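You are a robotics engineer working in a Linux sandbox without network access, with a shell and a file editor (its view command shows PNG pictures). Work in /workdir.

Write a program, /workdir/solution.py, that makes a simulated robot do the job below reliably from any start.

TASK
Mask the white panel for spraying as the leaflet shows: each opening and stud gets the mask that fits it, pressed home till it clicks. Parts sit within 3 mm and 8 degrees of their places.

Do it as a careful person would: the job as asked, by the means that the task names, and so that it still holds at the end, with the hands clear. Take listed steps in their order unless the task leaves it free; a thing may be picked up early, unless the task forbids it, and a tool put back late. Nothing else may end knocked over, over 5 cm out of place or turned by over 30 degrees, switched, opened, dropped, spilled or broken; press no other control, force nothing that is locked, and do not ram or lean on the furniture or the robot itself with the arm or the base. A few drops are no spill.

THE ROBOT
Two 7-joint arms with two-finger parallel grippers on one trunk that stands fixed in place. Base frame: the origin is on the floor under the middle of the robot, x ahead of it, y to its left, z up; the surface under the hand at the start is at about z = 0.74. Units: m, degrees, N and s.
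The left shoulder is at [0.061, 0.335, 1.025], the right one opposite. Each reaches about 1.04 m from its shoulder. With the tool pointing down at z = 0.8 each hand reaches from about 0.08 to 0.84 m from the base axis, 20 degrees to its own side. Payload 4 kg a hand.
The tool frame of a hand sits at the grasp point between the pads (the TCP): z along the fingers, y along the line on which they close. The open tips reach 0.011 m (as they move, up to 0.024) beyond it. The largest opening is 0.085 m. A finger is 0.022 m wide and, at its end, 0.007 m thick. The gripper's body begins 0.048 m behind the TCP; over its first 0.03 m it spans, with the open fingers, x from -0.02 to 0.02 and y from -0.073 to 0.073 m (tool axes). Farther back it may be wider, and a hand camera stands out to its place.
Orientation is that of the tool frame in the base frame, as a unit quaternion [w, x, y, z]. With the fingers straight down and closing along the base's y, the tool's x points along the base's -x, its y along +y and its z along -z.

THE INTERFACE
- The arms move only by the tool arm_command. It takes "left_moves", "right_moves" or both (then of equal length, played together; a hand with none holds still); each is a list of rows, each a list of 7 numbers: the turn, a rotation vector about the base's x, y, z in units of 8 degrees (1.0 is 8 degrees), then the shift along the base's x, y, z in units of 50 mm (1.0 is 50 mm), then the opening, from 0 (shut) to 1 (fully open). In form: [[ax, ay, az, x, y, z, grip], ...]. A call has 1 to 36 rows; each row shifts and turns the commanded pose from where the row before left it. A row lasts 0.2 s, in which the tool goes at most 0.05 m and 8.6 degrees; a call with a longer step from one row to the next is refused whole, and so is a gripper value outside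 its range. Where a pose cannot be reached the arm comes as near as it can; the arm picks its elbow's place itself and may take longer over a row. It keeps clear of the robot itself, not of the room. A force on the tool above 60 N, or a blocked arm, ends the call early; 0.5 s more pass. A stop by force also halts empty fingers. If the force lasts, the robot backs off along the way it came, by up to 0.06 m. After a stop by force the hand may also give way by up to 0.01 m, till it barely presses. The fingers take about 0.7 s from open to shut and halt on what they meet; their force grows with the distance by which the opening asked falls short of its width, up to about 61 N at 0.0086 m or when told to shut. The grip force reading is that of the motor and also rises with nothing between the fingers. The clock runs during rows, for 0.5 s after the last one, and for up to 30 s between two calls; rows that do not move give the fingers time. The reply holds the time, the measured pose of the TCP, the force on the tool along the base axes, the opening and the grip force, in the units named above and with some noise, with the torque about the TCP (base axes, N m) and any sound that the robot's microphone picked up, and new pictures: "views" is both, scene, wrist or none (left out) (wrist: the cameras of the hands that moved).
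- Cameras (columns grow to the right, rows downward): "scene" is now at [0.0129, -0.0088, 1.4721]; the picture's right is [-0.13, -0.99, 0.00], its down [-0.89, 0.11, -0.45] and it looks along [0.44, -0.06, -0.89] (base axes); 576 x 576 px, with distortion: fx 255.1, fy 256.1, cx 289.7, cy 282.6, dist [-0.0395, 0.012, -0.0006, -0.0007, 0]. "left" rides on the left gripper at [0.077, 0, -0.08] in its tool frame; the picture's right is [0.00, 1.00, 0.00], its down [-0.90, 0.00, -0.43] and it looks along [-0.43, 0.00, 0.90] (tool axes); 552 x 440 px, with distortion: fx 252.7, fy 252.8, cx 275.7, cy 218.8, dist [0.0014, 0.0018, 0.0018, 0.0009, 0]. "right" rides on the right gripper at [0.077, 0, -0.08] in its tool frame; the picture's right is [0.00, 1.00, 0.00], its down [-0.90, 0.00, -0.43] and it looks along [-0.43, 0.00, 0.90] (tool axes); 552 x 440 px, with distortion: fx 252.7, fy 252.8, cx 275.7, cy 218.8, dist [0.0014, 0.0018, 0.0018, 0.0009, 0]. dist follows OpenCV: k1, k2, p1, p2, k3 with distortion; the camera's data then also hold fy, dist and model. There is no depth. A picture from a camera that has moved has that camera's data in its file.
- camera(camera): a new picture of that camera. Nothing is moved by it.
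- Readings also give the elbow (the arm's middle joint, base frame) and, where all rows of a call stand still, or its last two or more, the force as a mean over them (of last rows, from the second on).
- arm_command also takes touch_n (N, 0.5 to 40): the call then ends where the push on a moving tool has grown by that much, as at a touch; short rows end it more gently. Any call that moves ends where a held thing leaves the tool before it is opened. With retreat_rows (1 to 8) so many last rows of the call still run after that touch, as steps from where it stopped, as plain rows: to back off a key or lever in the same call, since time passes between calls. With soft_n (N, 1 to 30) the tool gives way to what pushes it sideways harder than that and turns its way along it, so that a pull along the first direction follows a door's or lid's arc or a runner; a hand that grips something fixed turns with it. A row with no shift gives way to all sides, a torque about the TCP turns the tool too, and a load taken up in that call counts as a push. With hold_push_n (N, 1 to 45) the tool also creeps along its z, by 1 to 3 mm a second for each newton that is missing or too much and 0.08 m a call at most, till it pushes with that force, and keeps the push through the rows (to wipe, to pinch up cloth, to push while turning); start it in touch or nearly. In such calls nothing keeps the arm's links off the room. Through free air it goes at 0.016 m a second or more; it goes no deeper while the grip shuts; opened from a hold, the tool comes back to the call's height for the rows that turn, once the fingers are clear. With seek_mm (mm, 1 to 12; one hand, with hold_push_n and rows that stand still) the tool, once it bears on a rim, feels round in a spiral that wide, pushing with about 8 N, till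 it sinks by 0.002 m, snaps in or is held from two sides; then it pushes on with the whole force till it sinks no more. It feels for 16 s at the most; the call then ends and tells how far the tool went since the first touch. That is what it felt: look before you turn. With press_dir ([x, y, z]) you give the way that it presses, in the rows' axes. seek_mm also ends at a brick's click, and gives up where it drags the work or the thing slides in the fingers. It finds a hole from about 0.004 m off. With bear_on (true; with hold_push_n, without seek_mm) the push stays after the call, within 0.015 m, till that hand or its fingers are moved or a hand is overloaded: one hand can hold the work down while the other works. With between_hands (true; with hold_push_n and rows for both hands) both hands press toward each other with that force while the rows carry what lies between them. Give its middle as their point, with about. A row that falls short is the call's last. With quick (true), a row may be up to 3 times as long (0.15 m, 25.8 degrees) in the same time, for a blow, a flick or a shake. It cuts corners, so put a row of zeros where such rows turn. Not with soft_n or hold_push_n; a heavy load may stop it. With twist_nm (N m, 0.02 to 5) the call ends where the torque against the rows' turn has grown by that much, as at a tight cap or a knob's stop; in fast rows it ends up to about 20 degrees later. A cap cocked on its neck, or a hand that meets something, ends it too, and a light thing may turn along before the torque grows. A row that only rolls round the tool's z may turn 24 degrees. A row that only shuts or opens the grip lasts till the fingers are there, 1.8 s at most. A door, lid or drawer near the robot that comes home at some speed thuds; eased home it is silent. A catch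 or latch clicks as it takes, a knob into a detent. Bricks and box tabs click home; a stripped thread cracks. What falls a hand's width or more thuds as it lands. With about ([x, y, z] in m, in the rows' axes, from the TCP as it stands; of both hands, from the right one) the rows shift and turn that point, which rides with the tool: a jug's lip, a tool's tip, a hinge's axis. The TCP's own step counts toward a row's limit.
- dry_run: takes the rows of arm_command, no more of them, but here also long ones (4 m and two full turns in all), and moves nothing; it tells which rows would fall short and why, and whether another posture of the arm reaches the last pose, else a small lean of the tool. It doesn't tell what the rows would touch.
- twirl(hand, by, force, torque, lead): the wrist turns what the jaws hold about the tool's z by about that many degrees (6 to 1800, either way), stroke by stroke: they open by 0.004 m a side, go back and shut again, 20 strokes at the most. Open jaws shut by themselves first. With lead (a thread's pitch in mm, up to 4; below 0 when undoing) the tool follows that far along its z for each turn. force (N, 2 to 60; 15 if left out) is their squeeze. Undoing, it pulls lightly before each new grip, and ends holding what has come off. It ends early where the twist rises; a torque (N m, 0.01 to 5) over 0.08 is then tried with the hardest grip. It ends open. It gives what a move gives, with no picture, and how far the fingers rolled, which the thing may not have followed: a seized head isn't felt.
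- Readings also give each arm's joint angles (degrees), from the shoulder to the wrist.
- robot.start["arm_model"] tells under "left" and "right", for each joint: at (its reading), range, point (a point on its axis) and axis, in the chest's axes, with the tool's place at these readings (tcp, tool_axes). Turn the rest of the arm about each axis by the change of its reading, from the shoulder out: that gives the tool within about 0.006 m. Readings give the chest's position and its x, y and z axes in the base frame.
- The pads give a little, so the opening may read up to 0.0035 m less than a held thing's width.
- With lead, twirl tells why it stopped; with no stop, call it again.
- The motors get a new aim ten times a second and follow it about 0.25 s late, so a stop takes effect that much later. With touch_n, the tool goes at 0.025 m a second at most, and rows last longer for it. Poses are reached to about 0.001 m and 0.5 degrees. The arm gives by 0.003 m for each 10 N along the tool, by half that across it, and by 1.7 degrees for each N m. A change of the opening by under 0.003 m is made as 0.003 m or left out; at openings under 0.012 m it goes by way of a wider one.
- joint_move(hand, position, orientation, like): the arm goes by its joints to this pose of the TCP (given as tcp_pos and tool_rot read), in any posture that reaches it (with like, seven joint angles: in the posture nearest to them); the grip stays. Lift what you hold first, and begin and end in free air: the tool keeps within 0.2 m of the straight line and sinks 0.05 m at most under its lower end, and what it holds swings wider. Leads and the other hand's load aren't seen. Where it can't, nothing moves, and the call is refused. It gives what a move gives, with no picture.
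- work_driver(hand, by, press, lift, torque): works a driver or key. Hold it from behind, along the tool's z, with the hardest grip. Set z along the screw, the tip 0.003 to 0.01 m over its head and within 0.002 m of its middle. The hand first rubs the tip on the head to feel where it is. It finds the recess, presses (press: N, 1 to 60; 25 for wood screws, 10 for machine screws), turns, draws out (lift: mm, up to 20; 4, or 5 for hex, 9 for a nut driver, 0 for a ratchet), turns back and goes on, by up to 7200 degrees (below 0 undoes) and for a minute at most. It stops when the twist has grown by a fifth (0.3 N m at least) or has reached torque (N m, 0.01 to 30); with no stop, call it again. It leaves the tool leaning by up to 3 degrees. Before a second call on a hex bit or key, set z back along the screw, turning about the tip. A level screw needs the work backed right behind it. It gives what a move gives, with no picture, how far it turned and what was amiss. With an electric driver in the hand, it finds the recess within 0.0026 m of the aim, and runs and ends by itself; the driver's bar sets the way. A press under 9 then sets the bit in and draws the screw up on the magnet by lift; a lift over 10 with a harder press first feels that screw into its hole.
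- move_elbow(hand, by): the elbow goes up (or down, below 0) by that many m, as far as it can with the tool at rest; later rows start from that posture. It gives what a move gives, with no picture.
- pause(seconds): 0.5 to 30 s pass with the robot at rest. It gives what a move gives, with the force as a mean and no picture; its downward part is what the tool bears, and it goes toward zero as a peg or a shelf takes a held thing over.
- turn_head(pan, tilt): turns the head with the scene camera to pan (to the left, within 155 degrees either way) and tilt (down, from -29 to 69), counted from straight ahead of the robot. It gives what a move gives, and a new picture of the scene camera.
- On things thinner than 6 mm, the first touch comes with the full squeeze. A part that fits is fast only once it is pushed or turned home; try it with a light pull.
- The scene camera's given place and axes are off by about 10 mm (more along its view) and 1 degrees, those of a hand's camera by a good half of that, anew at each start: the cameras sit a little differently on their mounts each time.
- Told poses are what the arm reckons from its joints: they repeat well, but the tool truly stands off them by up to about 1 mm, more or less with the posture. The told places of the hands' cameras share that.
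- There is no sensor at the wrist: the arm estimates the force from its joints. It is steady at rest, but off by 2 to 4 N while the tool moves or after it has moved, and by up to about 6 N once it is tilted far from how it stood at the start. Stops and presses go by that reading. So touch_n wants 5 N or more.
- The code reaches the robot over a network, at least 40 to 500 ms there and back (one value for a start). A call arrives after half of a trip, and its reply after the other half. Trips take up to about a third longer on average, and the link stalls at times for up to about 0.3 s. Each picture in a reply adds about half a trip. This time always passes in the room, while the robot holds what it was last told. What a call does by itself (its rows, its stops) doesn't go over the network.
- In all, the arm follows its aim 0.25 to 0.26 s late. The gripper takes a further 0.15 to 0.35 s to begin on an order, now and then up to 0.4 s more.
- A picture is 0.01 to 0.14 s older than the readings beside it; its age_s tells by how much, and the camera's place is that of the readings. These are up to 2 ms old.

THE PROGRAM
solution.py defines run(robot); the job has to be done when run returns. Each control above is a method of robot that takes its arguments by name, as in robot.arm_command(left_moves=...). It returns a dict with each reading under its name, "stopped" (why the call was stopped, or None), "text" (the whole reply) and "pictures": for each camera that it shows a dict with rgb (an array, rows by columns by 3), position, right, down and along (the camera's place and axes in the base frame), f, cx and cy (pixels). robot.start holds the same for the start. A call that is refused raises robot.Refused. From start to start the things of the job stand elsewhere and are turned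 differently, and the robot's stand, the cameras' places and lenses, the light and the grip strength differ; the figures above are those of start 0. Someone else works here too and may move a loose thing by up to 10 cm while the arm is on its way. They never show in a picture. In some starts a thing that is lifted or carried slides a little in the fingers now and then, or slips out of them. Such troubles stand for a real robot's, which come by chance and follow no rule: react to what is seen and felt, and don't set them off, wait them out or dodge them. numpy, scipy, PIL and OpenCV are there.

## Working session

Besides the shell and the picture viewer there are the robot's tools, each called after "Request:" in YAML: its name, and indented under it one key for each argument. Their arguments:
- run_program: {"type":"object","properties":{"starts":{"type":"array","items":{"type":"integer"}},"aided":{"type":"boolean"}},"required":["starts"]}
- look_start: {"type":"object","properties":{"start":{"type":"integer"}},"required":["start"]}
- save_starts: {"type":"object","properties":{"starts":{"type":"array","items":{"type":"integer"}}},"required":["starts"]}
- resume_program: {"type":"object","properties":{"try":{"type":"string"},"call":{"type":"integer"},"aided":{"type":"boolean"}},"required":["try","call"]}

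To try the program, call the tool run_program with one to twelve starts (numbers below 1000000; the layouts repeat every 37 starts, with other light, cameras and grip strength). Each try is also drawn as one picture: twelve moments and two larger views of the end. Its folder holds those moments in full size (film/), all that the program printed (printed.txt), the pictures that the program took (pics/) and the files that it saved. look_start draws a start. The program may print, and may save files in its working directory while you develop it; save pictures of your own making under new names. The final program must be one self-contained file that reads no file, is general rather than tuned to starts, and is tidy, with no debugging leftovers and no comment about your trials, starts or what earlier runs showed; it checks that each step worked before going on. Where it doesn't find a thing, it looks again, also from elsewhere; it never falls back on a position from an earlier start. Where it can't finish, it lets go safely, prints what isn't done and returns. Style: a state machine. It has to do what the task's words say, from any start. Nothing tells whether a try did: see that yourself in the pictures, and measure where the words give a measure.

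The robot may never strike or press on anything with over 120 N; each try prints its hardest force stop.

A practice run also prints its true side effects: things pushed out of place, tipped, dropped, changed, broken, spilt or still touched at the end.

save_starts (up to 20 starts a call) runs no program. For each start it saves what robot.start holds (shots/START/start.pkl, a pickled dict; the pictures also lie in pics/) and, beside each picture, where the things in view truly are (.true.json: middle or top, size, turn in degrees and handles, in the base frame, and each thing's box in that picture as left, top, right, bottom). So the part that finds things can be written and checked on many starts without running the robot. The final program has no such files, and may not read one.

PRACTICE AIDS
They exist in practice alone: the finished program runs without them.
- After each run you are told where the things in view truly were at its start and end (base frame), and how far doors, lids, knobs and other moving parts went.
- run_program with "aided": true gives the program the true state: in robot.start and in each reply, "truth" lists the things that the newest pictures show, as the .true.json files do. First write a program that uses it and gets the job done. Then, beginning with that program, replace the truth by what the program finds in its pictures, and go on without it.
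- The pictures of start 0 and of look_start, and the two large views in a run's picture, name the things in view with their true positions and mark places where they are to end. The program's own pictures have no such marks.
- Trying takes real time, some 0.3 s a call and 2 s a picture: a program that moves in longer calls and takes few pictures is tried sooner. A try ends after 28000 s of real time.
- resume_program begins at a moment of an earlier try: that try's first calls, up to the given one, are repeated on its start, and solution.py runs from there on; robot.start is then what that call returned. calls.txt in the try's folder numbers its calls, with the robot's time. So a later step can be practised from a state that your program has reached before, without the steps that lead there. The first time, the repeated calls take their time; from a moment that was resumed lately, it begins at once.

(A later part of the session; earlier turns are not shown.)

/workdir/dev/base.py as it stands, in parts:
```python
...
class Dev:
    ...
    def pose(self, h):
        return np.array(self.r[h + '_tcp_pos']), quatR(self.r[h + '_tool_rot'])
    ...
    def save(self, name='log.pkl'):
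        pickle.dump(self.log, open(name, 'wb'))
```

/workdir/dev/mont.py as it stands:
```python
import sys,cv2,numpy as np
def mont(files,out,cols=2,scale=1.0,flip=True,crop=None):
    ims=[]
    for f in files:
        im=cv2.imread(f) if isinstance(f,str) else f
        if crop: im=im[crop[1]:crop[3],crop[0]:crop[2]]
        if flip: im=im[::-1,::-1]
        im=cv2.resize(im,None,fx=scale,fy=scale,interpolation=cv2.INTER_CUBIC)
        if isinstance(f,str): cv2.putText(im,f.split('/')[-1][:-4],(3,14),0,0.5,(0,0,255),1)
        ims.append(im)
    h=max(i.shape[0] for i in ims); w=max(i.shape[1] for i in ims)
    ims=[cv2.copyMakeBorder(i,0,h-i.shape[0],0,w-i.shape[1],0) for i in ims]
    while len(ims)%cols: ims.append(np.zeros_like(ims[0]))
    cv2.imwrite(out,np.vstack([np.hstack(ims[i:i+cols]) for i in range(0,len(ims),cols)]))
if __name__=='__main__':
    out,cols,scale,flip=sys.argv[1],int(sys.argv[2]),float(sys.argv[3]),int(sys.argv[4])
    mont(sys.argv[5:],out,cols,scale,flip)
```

View /workdir/pics/m1.png

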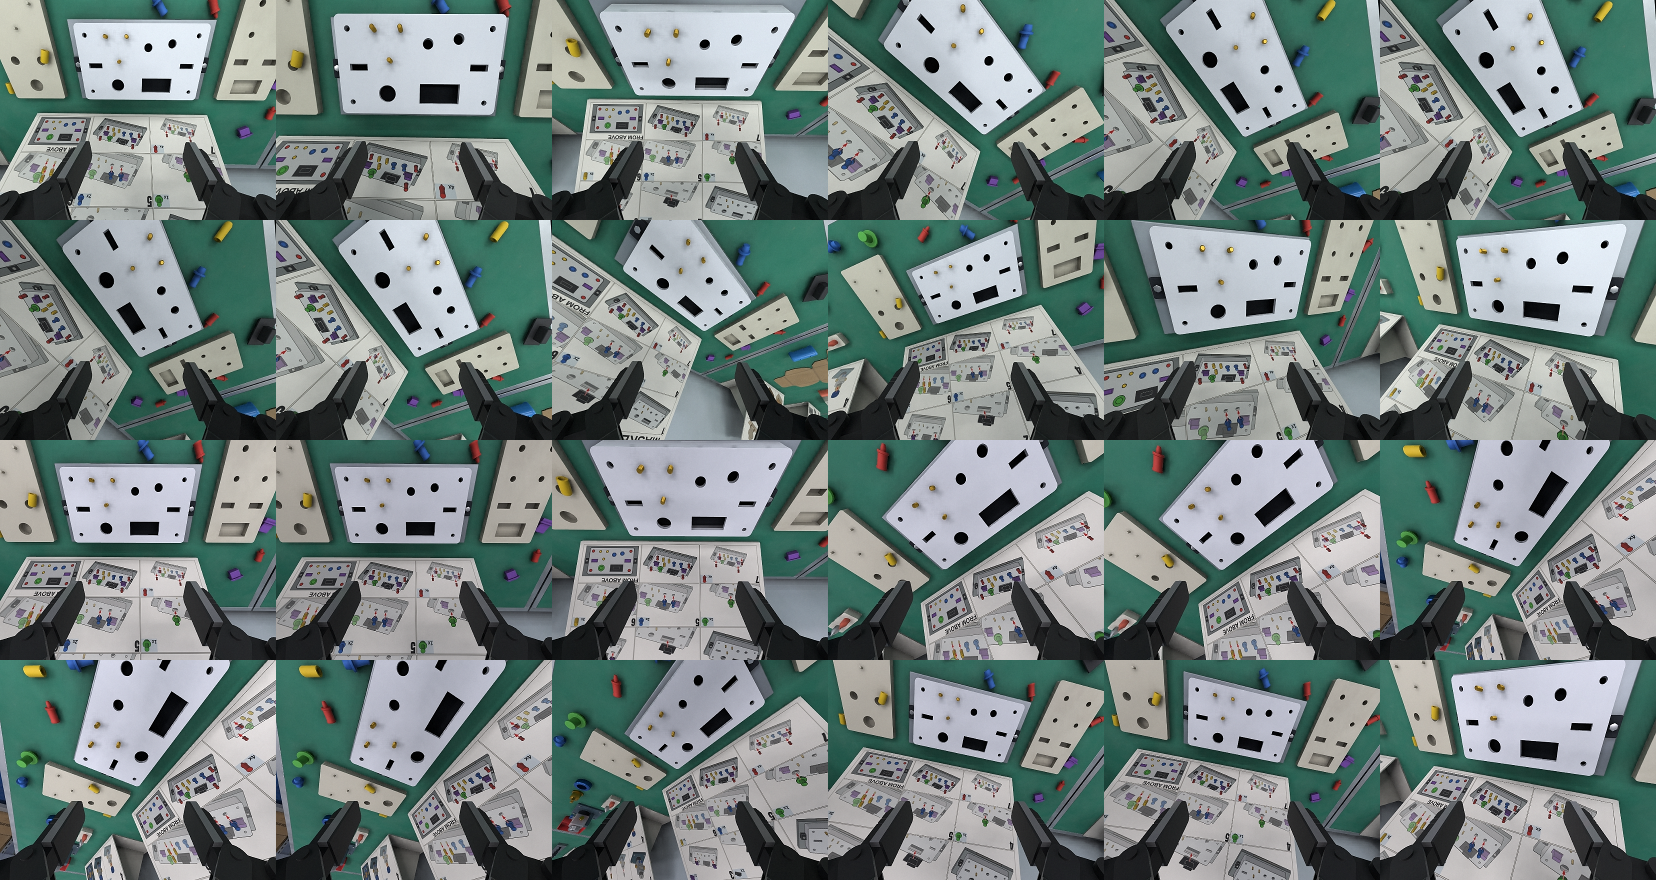

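View /workdir/pics/m2.png

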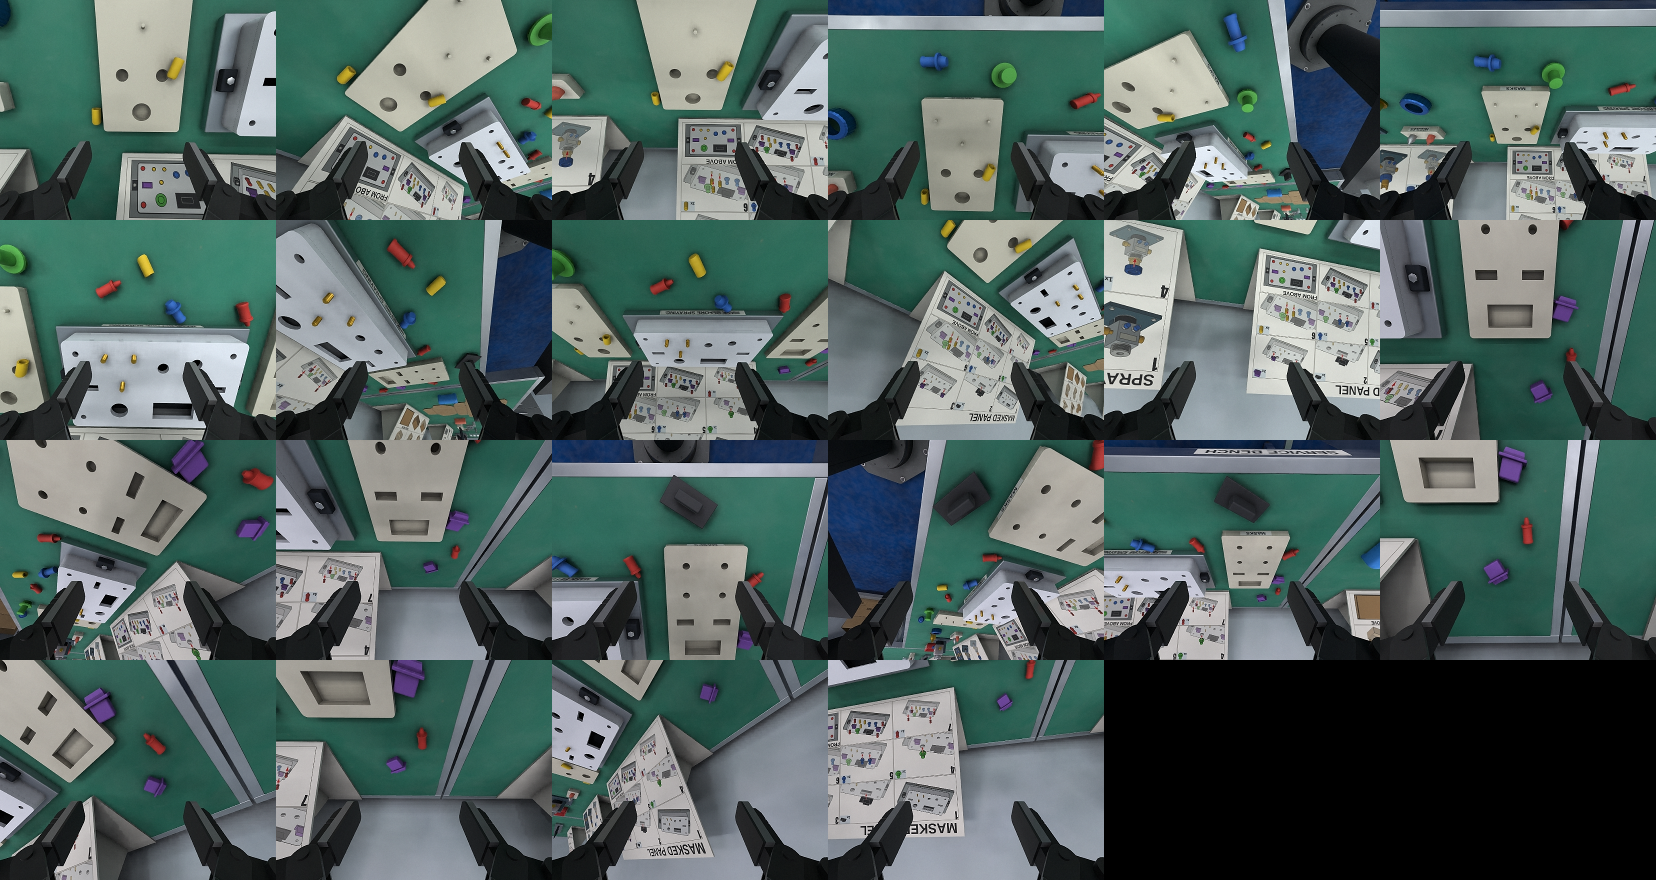

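```bash
cd /workdir; cat > dev/cam.py <<'EOF'
import numpy as np, cv2, pickle
from scipy.spatial.transform import Rotation as Rot
from scipy.ndimage import map_coordinates
def rotv(w): return Rot.from_rotvec(w).as_matrix()
class View:
    def __init__(s, pic, name):
        s.name=name; s.rgb=pic['rgb']; s.p0=np.array(pic['position'],float)
        M=np.array([pic['right'],pic['down'],pic['along']],float).T
        u,_,vt=np.linalg.svd(M); s.R0=u@vt
        s.f=np.array([pic['f'],pic.get('fy',pic['f'])]); s.c=np.array([pic['cx'],pic['cy']]); s.dist=np.array(pic.get('dist',[0]*5),float)
        s.set(np.zeros(6))
    def set(s,d):
        s.p=s.p0+s.R0@d[:3]; s.R=s.R0@rotv(d[3:6]); return s
    def proj(s,P):
        Q=(np.asarray(P,float)-s.p)@s.R
        x=Q[...,0]/Q[...,2]; y=Q[...,1]/Q[...,2]
        k1,k2,p1,p2,k3=s.dist; r2=x*x+y*y; k=1+r2*(k1+r2*(k2+r2*k3))
        return np.stack([x*k+2*p1*x*y+p2*(r2+2*x*x), y*k+p1*(r2+2*y*y)+2*p2*x*y],-1)*s.f+s.c
    def ray(s,uv):
        K=np.array([[s.f[0],0,s.c[0]],[0,s.f[1],s.c[1]],[0,0,1]])
        n=cv2.undistortPoints(np.asarray(uv,float).reshape(-1,1,2),K,s.dist).reshape(-1,2)
        return np.c_[n,np.ones(len(n))]@s.R.T
    def onz(s,uv,z):
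        r=s.ray(uv); return s.p+r*((z-s.p[2])/r[:,2])[:,None]
    def ortho(s,x0,x1,y0,y1,z,res):
        X,Y=np.meshgrid(np.arange(x1,x0,-res),np.arange(y1,y0,-res),indexing='ij')
        uv=s.proj(np.stack([X,Y,np.full_like(X,z)],-1)).astype(np.float32)
        return cv2.remap(s.rgb,uv[...,0],uv[...,1],cv2.INTER_CUBIC)
def load(path):
    L=pickle.load(open(path,'rb')); V=[]
    for t,r in L:
        for h,p in r['pictures'].items():
            v=View(p,h); v.tag=t; v.r=r; V.append(v)
    return V
EOF
cat > dev/ba0.py <<'EOF'
import sys; sys.path.insert(0,'dev')
from cam import *
from scipy.optimize import least_squares
V=load('runs/004_start2/log.pkl')[:24]
def holes(v):
    g=v.rgb.astype(float).mean(2); 
    w=((v.rgb[...,2].astype(int)>=v.rgb[...,0].astype(int)-2)&(g>0.72*np.percentile(g,98))).astype(np.uint8)
    w=cv2.morphologyEx(w,cv2.MORPH_OPEN,np.ones((3,3)))
    cs,hi=cv2.findContours(w,cv2.RETR_CCOMP,cv2.CHAIN_APPROX_NONE)
    big=max(range(len(cs)),key=lambda i:cv2.contourArea(cs[i]) if hi[0][i][3]<0 else 0)
    out=[]
    for i,c in enumerate(cs):
        if hi[0][i][3]==big and cv2.contourArea(c)>15:
            P=v.onz(c[:,0],0.785)[:,:2].astype(np.float32)
            m=cv2.moments(P*1000); ctr=np.array([m['m10'],m['m01']])/m['m00']/1000
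            out.append((ctr,m['m00'],v.proj([*ctr,0.785])))
    return out
H=[holes(v) for v in V]
for c,a,uv in H[1]: print(np.round(c,4),round(a))
ref=[(c,a) for c,a,_ in H[1]]
pickle.dump(H,open('/tmp/H.pkl','wb'))
obs=[]
for i,h in enumerate(H):
    for c,a,uv in h:
        j=min(range(len(ref)),key=lambda j:np.linalg.norm(ref[j][0]-c))
        if np.linalg.norm(ref[j][0]-c)<0.012 and 0.7<a/ref[j][1]<1.4 and (a>130 or abs(abs(ref[j][0][1]+0.105))>0.08): obs.append((i,j,uv))
def res(x):
    for v in V: v.set(x[:6] if v.name=='right' else x[6:12])
    P=np.c_[x[13:].reshape(-1,2),np.full(len(ref),x[12])]
    return np.r_[np.concatenate([V[i].proj(P[j])-uv for i,j,uv in obs]),x[:12]*10]
x0=np.r_[np.zeros(12),0.785,np.array([r[0] for r in ref]).ravel()]
s=least_squares(res,x0,loss='soft_l1',f_scale=0.5)
print(len(obs),np.median(abs(s.fun)),np.round(s.x[:13]*1000,1)); print(np.round(s.x[13:].reshape(-1,2),4))
EOF
python3 dev/ba0.py
```

```text
[ 0.6293 -0.0065] 52
[ 0.6278 -0.1921] 51
[ 0.6164 -0.1428] 460
[ 0.6167 -0.0698] 1571
[ 0.5817 -0.0177] 239
[ 0.5803 -0.1801] 238
[ 0.5726 -0.138 ] 82
[ 0.5514 -0.087 ] 165
[ 0.5457 -0.0471] 169
[ 0.534  -0.0051] 48
[ 0.5329 -0.1918] 50
[ 0.5337 -0.1232] 94
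[ 0.5338 -0.1579] 106
216 0.29763126511393523 [  2.2  -9.   -1.5 -19.1  -4.7 -25.4   4.3  -2.6   6.    2.4  10.  -18.4
 781.6]
[[ 0.6217 -0.0047]
 [ 0.6251 -0.1935]
 [ 0.612  -0.1432]
 [ 0.6104 -0.0689]
 [ 0.5737 -0.0171]
 [ 0.5763 -0.1819]
 [ 0.5731 -0.0532]
 [ 0.5448 -0.0878]
 [ 0.5381 -0.0478]
 [ 0.5255 -0.0058]
 [ 0.5283 -0.1942]
 [ 0.5257 -0.1165]
 [ 0.5293 -0.1617]]
```

```bash
cd /workdir; cat > dev/ba1.py <<'EOF'
import sys; sys.path.insert(0,'dev')
from cam import *
from scipy.optimize import least_squares
from scipy.ndimage import gaussian_filter1d
np.set_printoptions(suppress=True,linewidth=170)
VV=load('runs/004_start2/log.pkl'); V=VV[:24]
def circ(x,y,r,n=24):
    a=np.linspace(0,2*np.pi,n,endpoint=False); N=np.c_[np.cos(a),np.sin(a)]
    return np.array([x,y])+r*N,-N
def rect(x,y,hx,hy,n=8,m=0.8,sg=-1):
    t=np.linspace(-m,m,n); o=np.ones(n)
    P=np.r_[np.c_[o*hx,t*hy],np.c_[-o*hx,t*hy],np.c_[t*hx,o*hy],np.c_[t*hx,-o*hy]]
    N=np.r_[np.c_[o,0*o],np.c_[-o,0*o],np.c_[0*o,o],np.c_[0*o,-o]]
    return P+[x,y],sg*N
g0=np.array([48,94,4, 48,-94,4, -48,94,4, -48,-94,4, 36,-44,12, -30,12,7, -37,52,7, 36,31,14,28, 0,82,5,12, 0,-82,5,12, 62,108])*1e-3
def model(g):
    L=[circ(*g[3*i:3*i+3]) for i in range(7)]+[rect(*g[21+4*i:25+4*i]) for i in range(3)]+[rect(0,0,*g[33:35],n=20,sg=1)]
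    return np.vstack([l[0] for l in L]),np.vstack([l[1] for l in L])
def world(P,pose,vec=False):
    c,s=np.cos(pose[3]),np.sin(pose[3])
    Q=np.c_[P[:,0]*c-P[:,1]*s,P[:,0]*s+P[:,1]*c,np.zeros(len(P))]
    return Q if vec else Q+pose[:3]
def edges(v,P,N,rng):
    uv=v.proj(P); T=np.c_[-N[:,1],N[:,0],N[:,2]]
    t=v.proj(P+T*1e-4)-uv; n=np.c_[t[:,1],-t[:,0]]; n/=np.linalg.norm(n,axis=1)[:,None]
    n*=np.sign(((v.proj(P+N*1e-4)-uv)*n).sum(1))[:,None]
    s=np.arange(-rng-2,rng+2.01,0.25)
    S=uv[:,None]+n[:,None]*s[None,:,None]
    g=v.rgb[...,2].astype(float)
    I=map_coordinates(g,[S[...,1],S[...,0]],order=1,cval=np.nan)
    d=-gaussian_filter1d(I,2,axis=1,order=1)*4
    ok=np.isfinite(I).all(1)&(I[:,0]>0.65*np.percentile(g,97))
    d=np.nan_to_num(d); pk=(d[:,1:-1]>d[:,:-2])&(d[:,1:-1]>=d[:,2:])&(d[:,1:-1]>10)&(abs(s[1:-1])<=rng)
    k=pk.argmax(1)+1; ok&=pk.any(1); i=np.arange(len(k))
    a,b,c=d[i,k-1],d[i,k],d[i,k+1]; off=s[k]+0.25*0.5*(a-c)/np.minimum(a-2*b+c,-1e-9)
    return ok,uv+n*off[:,None],n
x=np.r_[np.array([2.2,-9,-1.5,-19.1,-4.7,-25.4,4.3,-2.6,6,2.4,10,-18.4])*1e-3,0.575,-0.0995,0.7816,0.018,g0]
def setv(x,per=None):
    for i,v in enumerate(V):
        v.set(x[:6] if v.name=='right' else x[6:12])
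        if per is not None: v.p=v.p+per[i,:3]; v.R=rotv(per[i,3:])@v.R
for rng in (5,4,3,2,2):
    setv(x); P,N=model(x[16:]); E=[edges(v,world(P,x[12:16]),world(N,x[12:16],True),rng) for v in V]
    def res(x):
        setv(x); W=world(model(x[16:])[0],x[12:16])
        return np.concatenate([((v.proj(W)-e)*n).sum(1)[ok] for v,(ok,e,n) in zip(V,E)])
    s=least_squares(res,x,loss='soft_l1',f_scale=0.3,x_scale=1e-3); x=s.x
    print(len(s.fun),np.median(abs(s.fun)),np.round(x[:16]*1000,1))
print(np.round(x[16:37].reshape(-1,3)*1000,2),np.round(x[37:]*1000,2))
# per view pose
for i,v in enumerate(V):
    setv(x); p,R=v.p.copy(),v.R.copy(); ok,e,n=E[i]; W=world(model(x[16:])[0],x[12:16])
    def r2(d):
        v.p=p+d[:3]; v.R=rotv(d[3:])@R
        return ((v.proj(W)-e)*n).sum(1)[ok]
    s=least_squares(r2,np.zeros(6),loss='soft_l1',f_scale=0.3,x_scale=1e-3); d=s.x
    c=x[12:15]; print(v.name,np.round(d*1000,1),'at panel',np.round((d[:3]+np.cross(d[3:],c-p))*1000,2),round(np.median(abs(s.fun)),3))
np.save('/tmp/x.npy',x)
EOF
python3 dev/ba1.py
```

```text
7475 0.34503631412901903 [  2.3  -9.2  -1.5 -19.9  -7.7 -19.4   4.2  -2.6   6.1   2.6   7.7 -11.8 575.3 -99.6 781.8   9.2]
7687 0.3490775349926531 [  2.3  -9.3  -1.  -19.4  -7.9 -18.9   4.1  -2.5   6.8   4.1   7.5 -11.2 575.2 -99.7 781.6   7.5]
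7689 0.35075721014651356 [  2.3  -9.3  -1.  -19.4  -7.9 -18.9   4.1  -2.5   6.8   4.1   7.5 -11.2 575.2 -99.7 781.6   7.5]
7665 0.3486149958820155 [  2.3  -9.2  -1.2 -19.4  -7.5 -18.9   4.2  -2.6   6.4   3.1   7.5 -11.5 575.3 -99.6 781.7   7.8]
7657 0.34716788332955817 [  2.3  -9.1  -1.3 -19.3  -7.4 -19.1   4.3  -2.6   6.3   2.6   7.5 -11.7 575.3 -99.6 781.8   7.9]
[[ 47.82  94.16   3.53]
 [ 48.31 -94.48   3.56]
 [-48.3   94.23   3.54]
 [-48.4  -94.01   3.57]
 [ 36.06 -44.13  11.84]
 [-30.2   12.13   6.81]
 [-36.21  52.19   6.84]] [ 35.84  30.14  13.85  27.9   -0.4   82.21   4.24  11.99  -0.23 -82.26   4.23  11.99  65.18 110.33]
right [ 0.5 -0.8  0.7  2.9  1.9 -0.8] at panel [ 0.04 -0.12  0.65] 0.126
right [ 0.9 -0.9 -0.1  2.7  4.8 -1.2] at panel [ 0.07 -0.35 -0.01] 0.173
right [ 0.7 -2.2  1.   7.   4.3  1.7] at panel [-0.05 -0.78  0.53] 0.124
right [ 1.6  0.7  0.4 -3.2  7.8  0. ] at panel [0.07 0.01 0.12] 0.099
right [ 1.2  1.4  0.3 -4.6  7.5  0.1] at panel [-0.33  0.48  0.  ] 0.096
right [ 1.4  1.   0.3 -4.2  9.   0.1] at panel [-0.48  0.14 -0.03] 0.107
right [ 1.1  1.   0.3 -4.2  7.8 -0. ] at panel [-0.47  0.17  0.01] 0.108
right [ 1.2  1.   0.2 -4.   8.3  0. ] at panel [-0.47  0.16 -0.08] 0.104
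right [ 2.1 -0.6  1.2  1.9 12.2  1.9] at panel [-0.82  0.01  0.38] 0.117
right [-0.2 -2.3  0.6  5.  -0.6  1.3] at panel [-0.02 -0.73  0.58] 0.141
right [ 1.8 -1.7 -0.2  4.9  7.3  1.7] at panel [ 0.26 -0.76 -0.04] 0.134
right [-0.1 -1.   0.2  3.8 -0.2 -1.4] at panel [-0.19 -0.38 -0.03] 0.146
left [ 1.1 -0.2  0.1  0.3  4.5 -0.2] at panel [ 0.05 -0.19 -0.06] 0.121
left [ 1.3 -0.6  0.3  1.8  4.2  0.1] at panel [ 0.31 -0.2   0.11] 0.111
left [ 1.8 -1.2 -0.   5.3  4.1  1.8] at panel [ 1.11 -0.18 -0.44] 0.115
left [ 0.1 -1.1  0.   6.3 -0.   0.6] at panel [ 0.08  0.12 -0.07] 0.13
left [ 0.  -1.1  0.3  6.2  0.2  0.7] at panel [-0.01  0.11  0.25] 0.124
left [-1.  -0.8  0.3  5.3 -4.6  1.4] at panel [-0.11  0.17  0.04] 0.138
left [-1.1 -0.8  0.2  6.2 -4.8  1.5] at panel [-0.17  0.39 -0.05] 0.125
left [-1.1 -0.8  0.2  6.1 -4.4  1.4] at panel [-0.17  0.31 -0.06] 0.14
left [-1.  -1.1 -0.1  5.7 -2.7  1.6] at panel [-0.3   0.26 -0.29] 0.11
left [ 0.1  0.8  0.3 -2.8 -0.7 -0.6] at panel [ 0.32 -0.05  0.31] 0.129
left [ 1.7  0.4  0.7 -1.3  4.8 -0.4] at panel [0.31 0.07 0.48] 0.124
left [ 1.3 -1.1  0.6  2.8  2.2 -1.7] at panel [ 0.84 -0.59  0.42] 0.136
```

```bash
cd /workdir; cat > dev/o1.py <<'EOF'
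import sys; sys.path.insert(0,'dev')
from cam import *
from mont import mont
np.set_printoptions(suppress=True,linewidth=170)
V=load('runs/004_start2/log.pkl'); x=np.load('/tmp/x.npy')
for v in V: v.set(x[:6] if v.name=='right' else x[6:12])
c,s=np.cos(x[15]),np.sin(x[15]); RP=np.array([[c,-s,0],[s,c,0],[0,0,1]]); OP=np.array([x[12],x[13],0.74])
def ortho(v,x0,x1,y0,y1,z,res):
    X,Y=np.meshgrid(np.arange(x1,x0,-res),np.arange(y1,y0,-res),indexing='ij')
    P=np.stack([X,Y,np.full_like(X,z)],-1)/1000@RP.T+OP
    uv=v.proj(P).astype(np.float32); uv[((P-v.p)@v.R[:,2])<0.02]=-9
    im=cv2.remap(v.rgb,uv[...,0],uv[...,1],cv2.INTER_CUBIC)[...,::-1].copy()
    st=10 if res<0.3 else 20 if res<0.7 else 50
    for a in range(int(np.ceil(x0/st)*st),int(x1),st):
        r=int(round((x1-a)/res)); im[r,::4]=(0,0,255); cv2.putText(im,str(a),(0,r),0,0.35,(255,255,0),1)
    for a in range(int(np.ceil(y0/st)*st),int(y1),st):
        r=int(round((y1-a)/res)); im[::4,r]=(0,0,255); cv2.putText(im,str(a),(r,10),0,0.35,(255,255,0),1)
    return im
if __name__=='__main__':
    mont([ortho(V[i],-65,10,-80,0,z,0.2) for z in (42,56) for i in (1,2,10,11)],'pics/m1.png',4,1,False)
    mont([ortho(V[24],-100,110,-300,-110,14,0.35),ortho(V[27],-100,110,-300,-110,14,0.35),ortho(V[35],-100,110,110,300,14,0.35),ortho(V[38],-100,110,110,300,14,0.35)],'pics/m2.png',2,1,False)
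EOF
python3 dev/o1.py
```

```text
Traceback (most recent call last):
  File "/workdir/dev/o1.py", line 20, in <module>
    mont([ortho(V[i],-65,10,-80,0,z,0.2) for z in (42,56) for i in (1,2,10,11)],'pics/m1.png',4,1,False)
          ~~~~~^^^^^^^^^^^^^^^^^^^^^^^^^
  File "/workdir/dev/o1.py", line 17, in ortho
    r=int(round((y1-a)/res)); im[::4,r]=(0,0,255); cv2.putText(im,str(a),(r,10),0,0.35,(255,255,0),1)
                              ~~^^^^^^^
IndexError: index 400 is out of bounds for axis 1 with size 400
```

View /workdir/pics/m1.png

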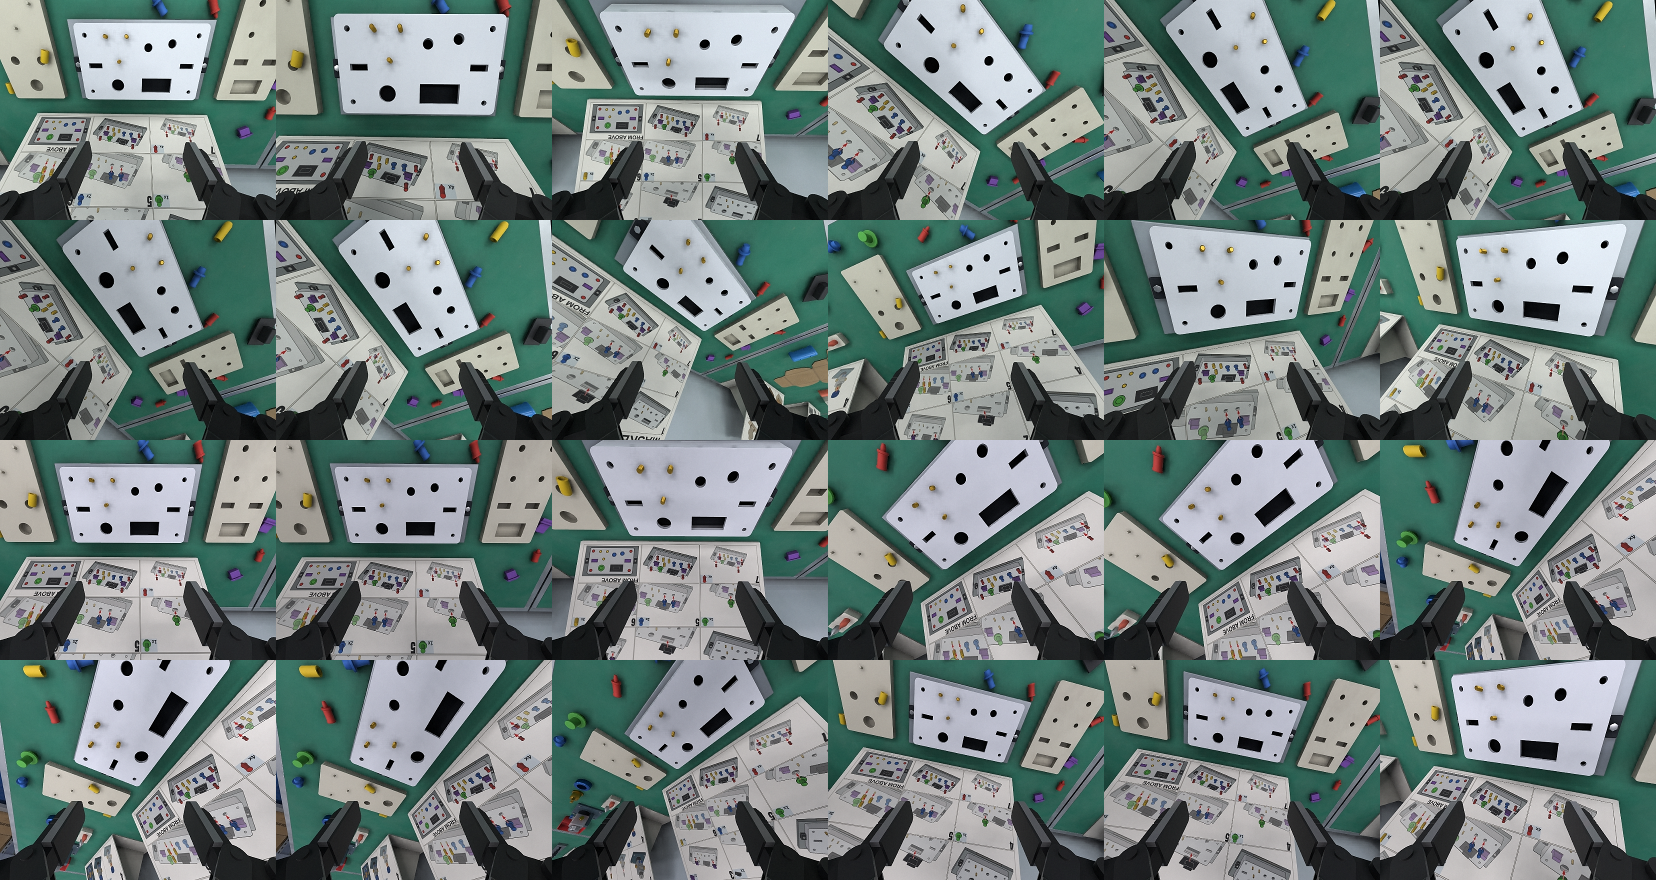

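View /workdir/pics/m2.png

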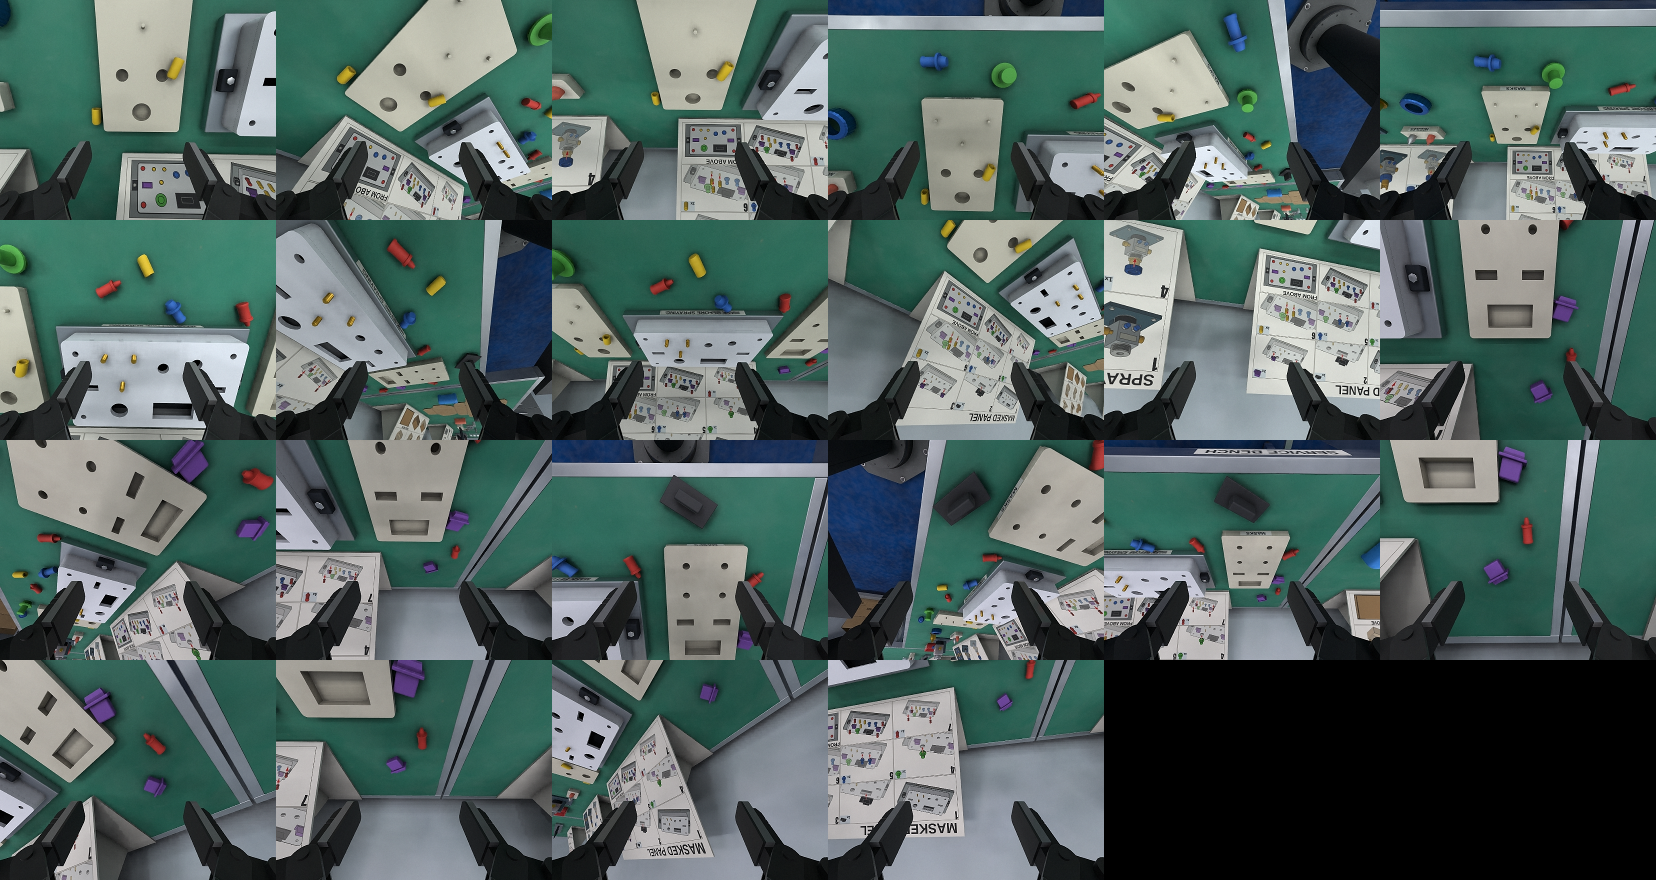

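```bash
cd /workdir; sed -i 's/r=int(round((x1-a)\/res));/r=min(im.shape[0]-1,int(round((x1-a)\/res)));/; s/r=int(round((y1-a)\/res));/r=min(im.shape[1]-1,int(round((y1-a)\/res)));/' dev/o1.py; rm pics/m1.png pics/m2.png; python3 dev/o1.py
```

```text
(no output)
```

View /workdir/pics/m1.png

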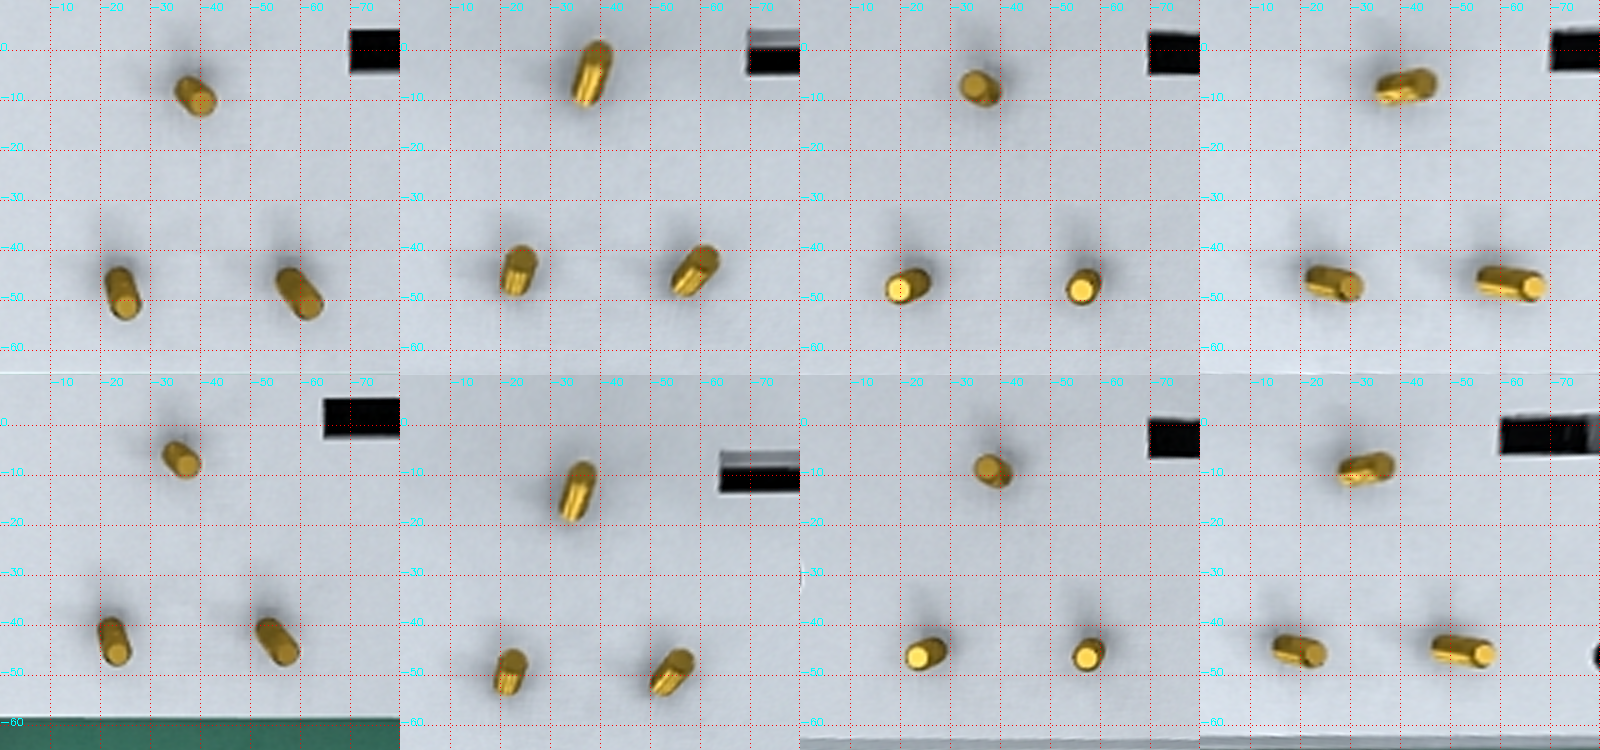

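View /workdir/pics/m2.png

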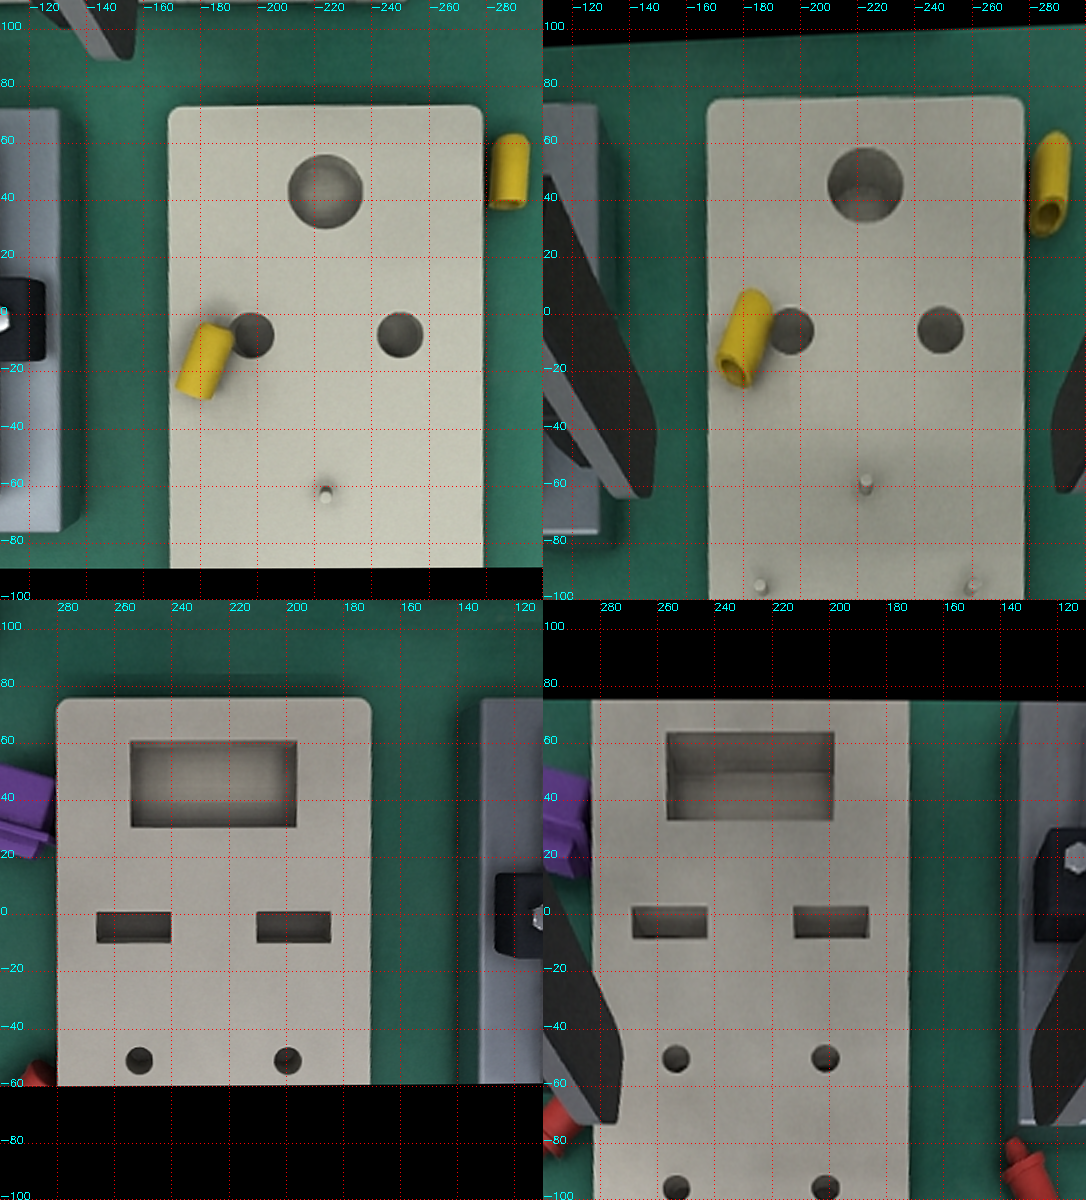

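```bash
cd /workdir; cat > dev/kin.py <<'EOF'
import numpy as np
from scipy.spatial.transform import Rotation as Rot
class Kin:
    def __init__(s, start, h):
        m = start['arm_model'][h]
        A = np.array(start['chest axes']).T; o = np.array(start['chest position'])
        s.at = np.radians(m['at']); s.lim = np.radians(m['range'])
        s.pt = np.array(m['point']) @ A.T + o
        s.ax = np.array(m['axis']) @ A.T; s.ax /= np.linalg.norm(s.ax, axis=1)[:, None]
        s.tcp = A @ m['tcp'] + o; s.R = A @ np.array(m['tool_axes']).T
    def fk(s, q):
        R = np.eye(3); t = np.zeros(3); P = []; A = []
        for i in range(7):
            P.append(R @ s.pt[i] + t); A.append(R @ s.ax[i])
            S = Rot.from_rotvec(s.ax[i] * (q[i] - s.at[i])).as_matrix()
            t = t + R @ (s.pt[i] - S @ s.pt[i]); R = R @ S
        return R @ s.tcp + t, R @ s.R, np.array(P), np.array(A)
EOF
python3 - <<'EOF'
import sys,pickle; sys.path.insert(0,'dev')
from kin import *
np.set_printoptions(suppress=True,precision=4,linewidth=150)
for s in (0,2,4):
  st=pickle.load(open(f'shots/{s}/start.pkl','rb'))
  for h in ('left','right'):
    k=Kin(st,h); p,R,P,A=k.fk(np.zeros(7)); print(h,p,R.ravel()); 
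    if s==2: print(np.c_[P,A])
L=pickle.load(open('runs/004_start2/log.pkl','rb'))
st=pickle.load(open(f'shots/2/start.pkl','rb'))
for t,r in L[::5]:
    h=list(r['pictures'])[0]; k=Kin(st,h); p,R,P,A=k.fk(np.radians(r['read'][h+'_joint angles']))
    print(h,(p-r['read'][h+'_tcp_pos'])*1000,(P[3]-r['read'][h+'_elbow'])*1000)
EOF
```

```text
left [0.0598 0.3286 2.0693] [-1.      0.0006 -0.     -0.0006 -1.      0.     -0.      0.      1.    ]
right [ 0.0602 -0.3288  2.0694] [-1.      0.0003  0.0001 -0.0003 -1.     -0.      0.0001 -0.      1.    ]
left [0.0597 0.3287 2.0693] [-1.     -0.0001 -0.0001  0.0001 -1.     -0.0001 -0.0001 -0.0001  1.    ]
[[ 0.06    0.3301  0.8963  0.      0.     -1.    ]
 [ 0.06    0.3354  1.0247  0.      1.      0.    ]
 [ 0.06    0.3418  1.2351  0.      0.      1.    ]
 [ 0.0599  0.3355  1.4454  0.      1.     -0.    ]
 [ 0.0599  0.3291  1.6539  0.      0.      1.    ]
 [ 0.0599  0.329   1.7598  0.      1.      0.    ]
 [ 0.0598  0.3288  1.9273 -0.0001 -0.0001  1.    ]]
right [ 0.06   -0.3285  2.0694] [-1.     -0.      0.0001  0.     -1.     -0.0001  0.0001 -0.0002  1.    ]
[[ 0.06   -0.3299  0.8963  0.      0.      1.    ]
 [ 0.06   -0.3352  1.0247  0.      1.      0.    ]
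 [ 0.0601 -0.3416  1.2351 -0.0001  0.     -1.    ]
 [ 0.06   -0.3353  1.4455  0.      1.      0.    ]
 [ 0.06   -0.3288  1.654  -0.0001  0.     -1.    ]
 [ 0.06   -0.3287  1.7599 -0.0001  1.      0.0001]
 [ 0.06   -0.3285  1.9274 -0.0001  0.0001 -1.    ]]
left [0.0598 0.3285 2.0693] [-1.      0.0004 -0.     -0.0004 -1.     -0.     -0.     -0.      1.    ]
right [ 0.0601 -0.3289  2.0694] [-1.      0.0005  0.     -0.0005 -1.     -0.      0.     -0.      1.    ]
right [-0.0385  0.0948 -0.1288] [-0.158   0.2371 -0.4821]
right [0.0275 0.6416 0.0905] [-0.4039  0.0592  0.2883]
right [-0.3555  0.3401 -0.4675] [ 0.2264 -0.1302 -0.1508]
left [-0.2106  0.0318  0.2627] [-0.5284  0.473   0.2609]
left [ 0.6144  0.8416 -0.3033] [ 0.1387 -0.1487 -0.5705]
right [-0.0313 -0.1584 -0.4119] [ 0.6485 -0.3647 -0.2529]
right [ 0.3623 -0.28   -0.0548] [-0.6952 -0.36    0.3461]
left [ 0.1601  0.3326 -0.6952] [ 0.5033  0.3324 -0.3551]
left [-0.118   0.0488 -0.2014] [0.0116 0.0391 0.2471]
left [-0.3062 -0.0406 -0.8081] [ 0.4458  0.2349 -0.8598]
```

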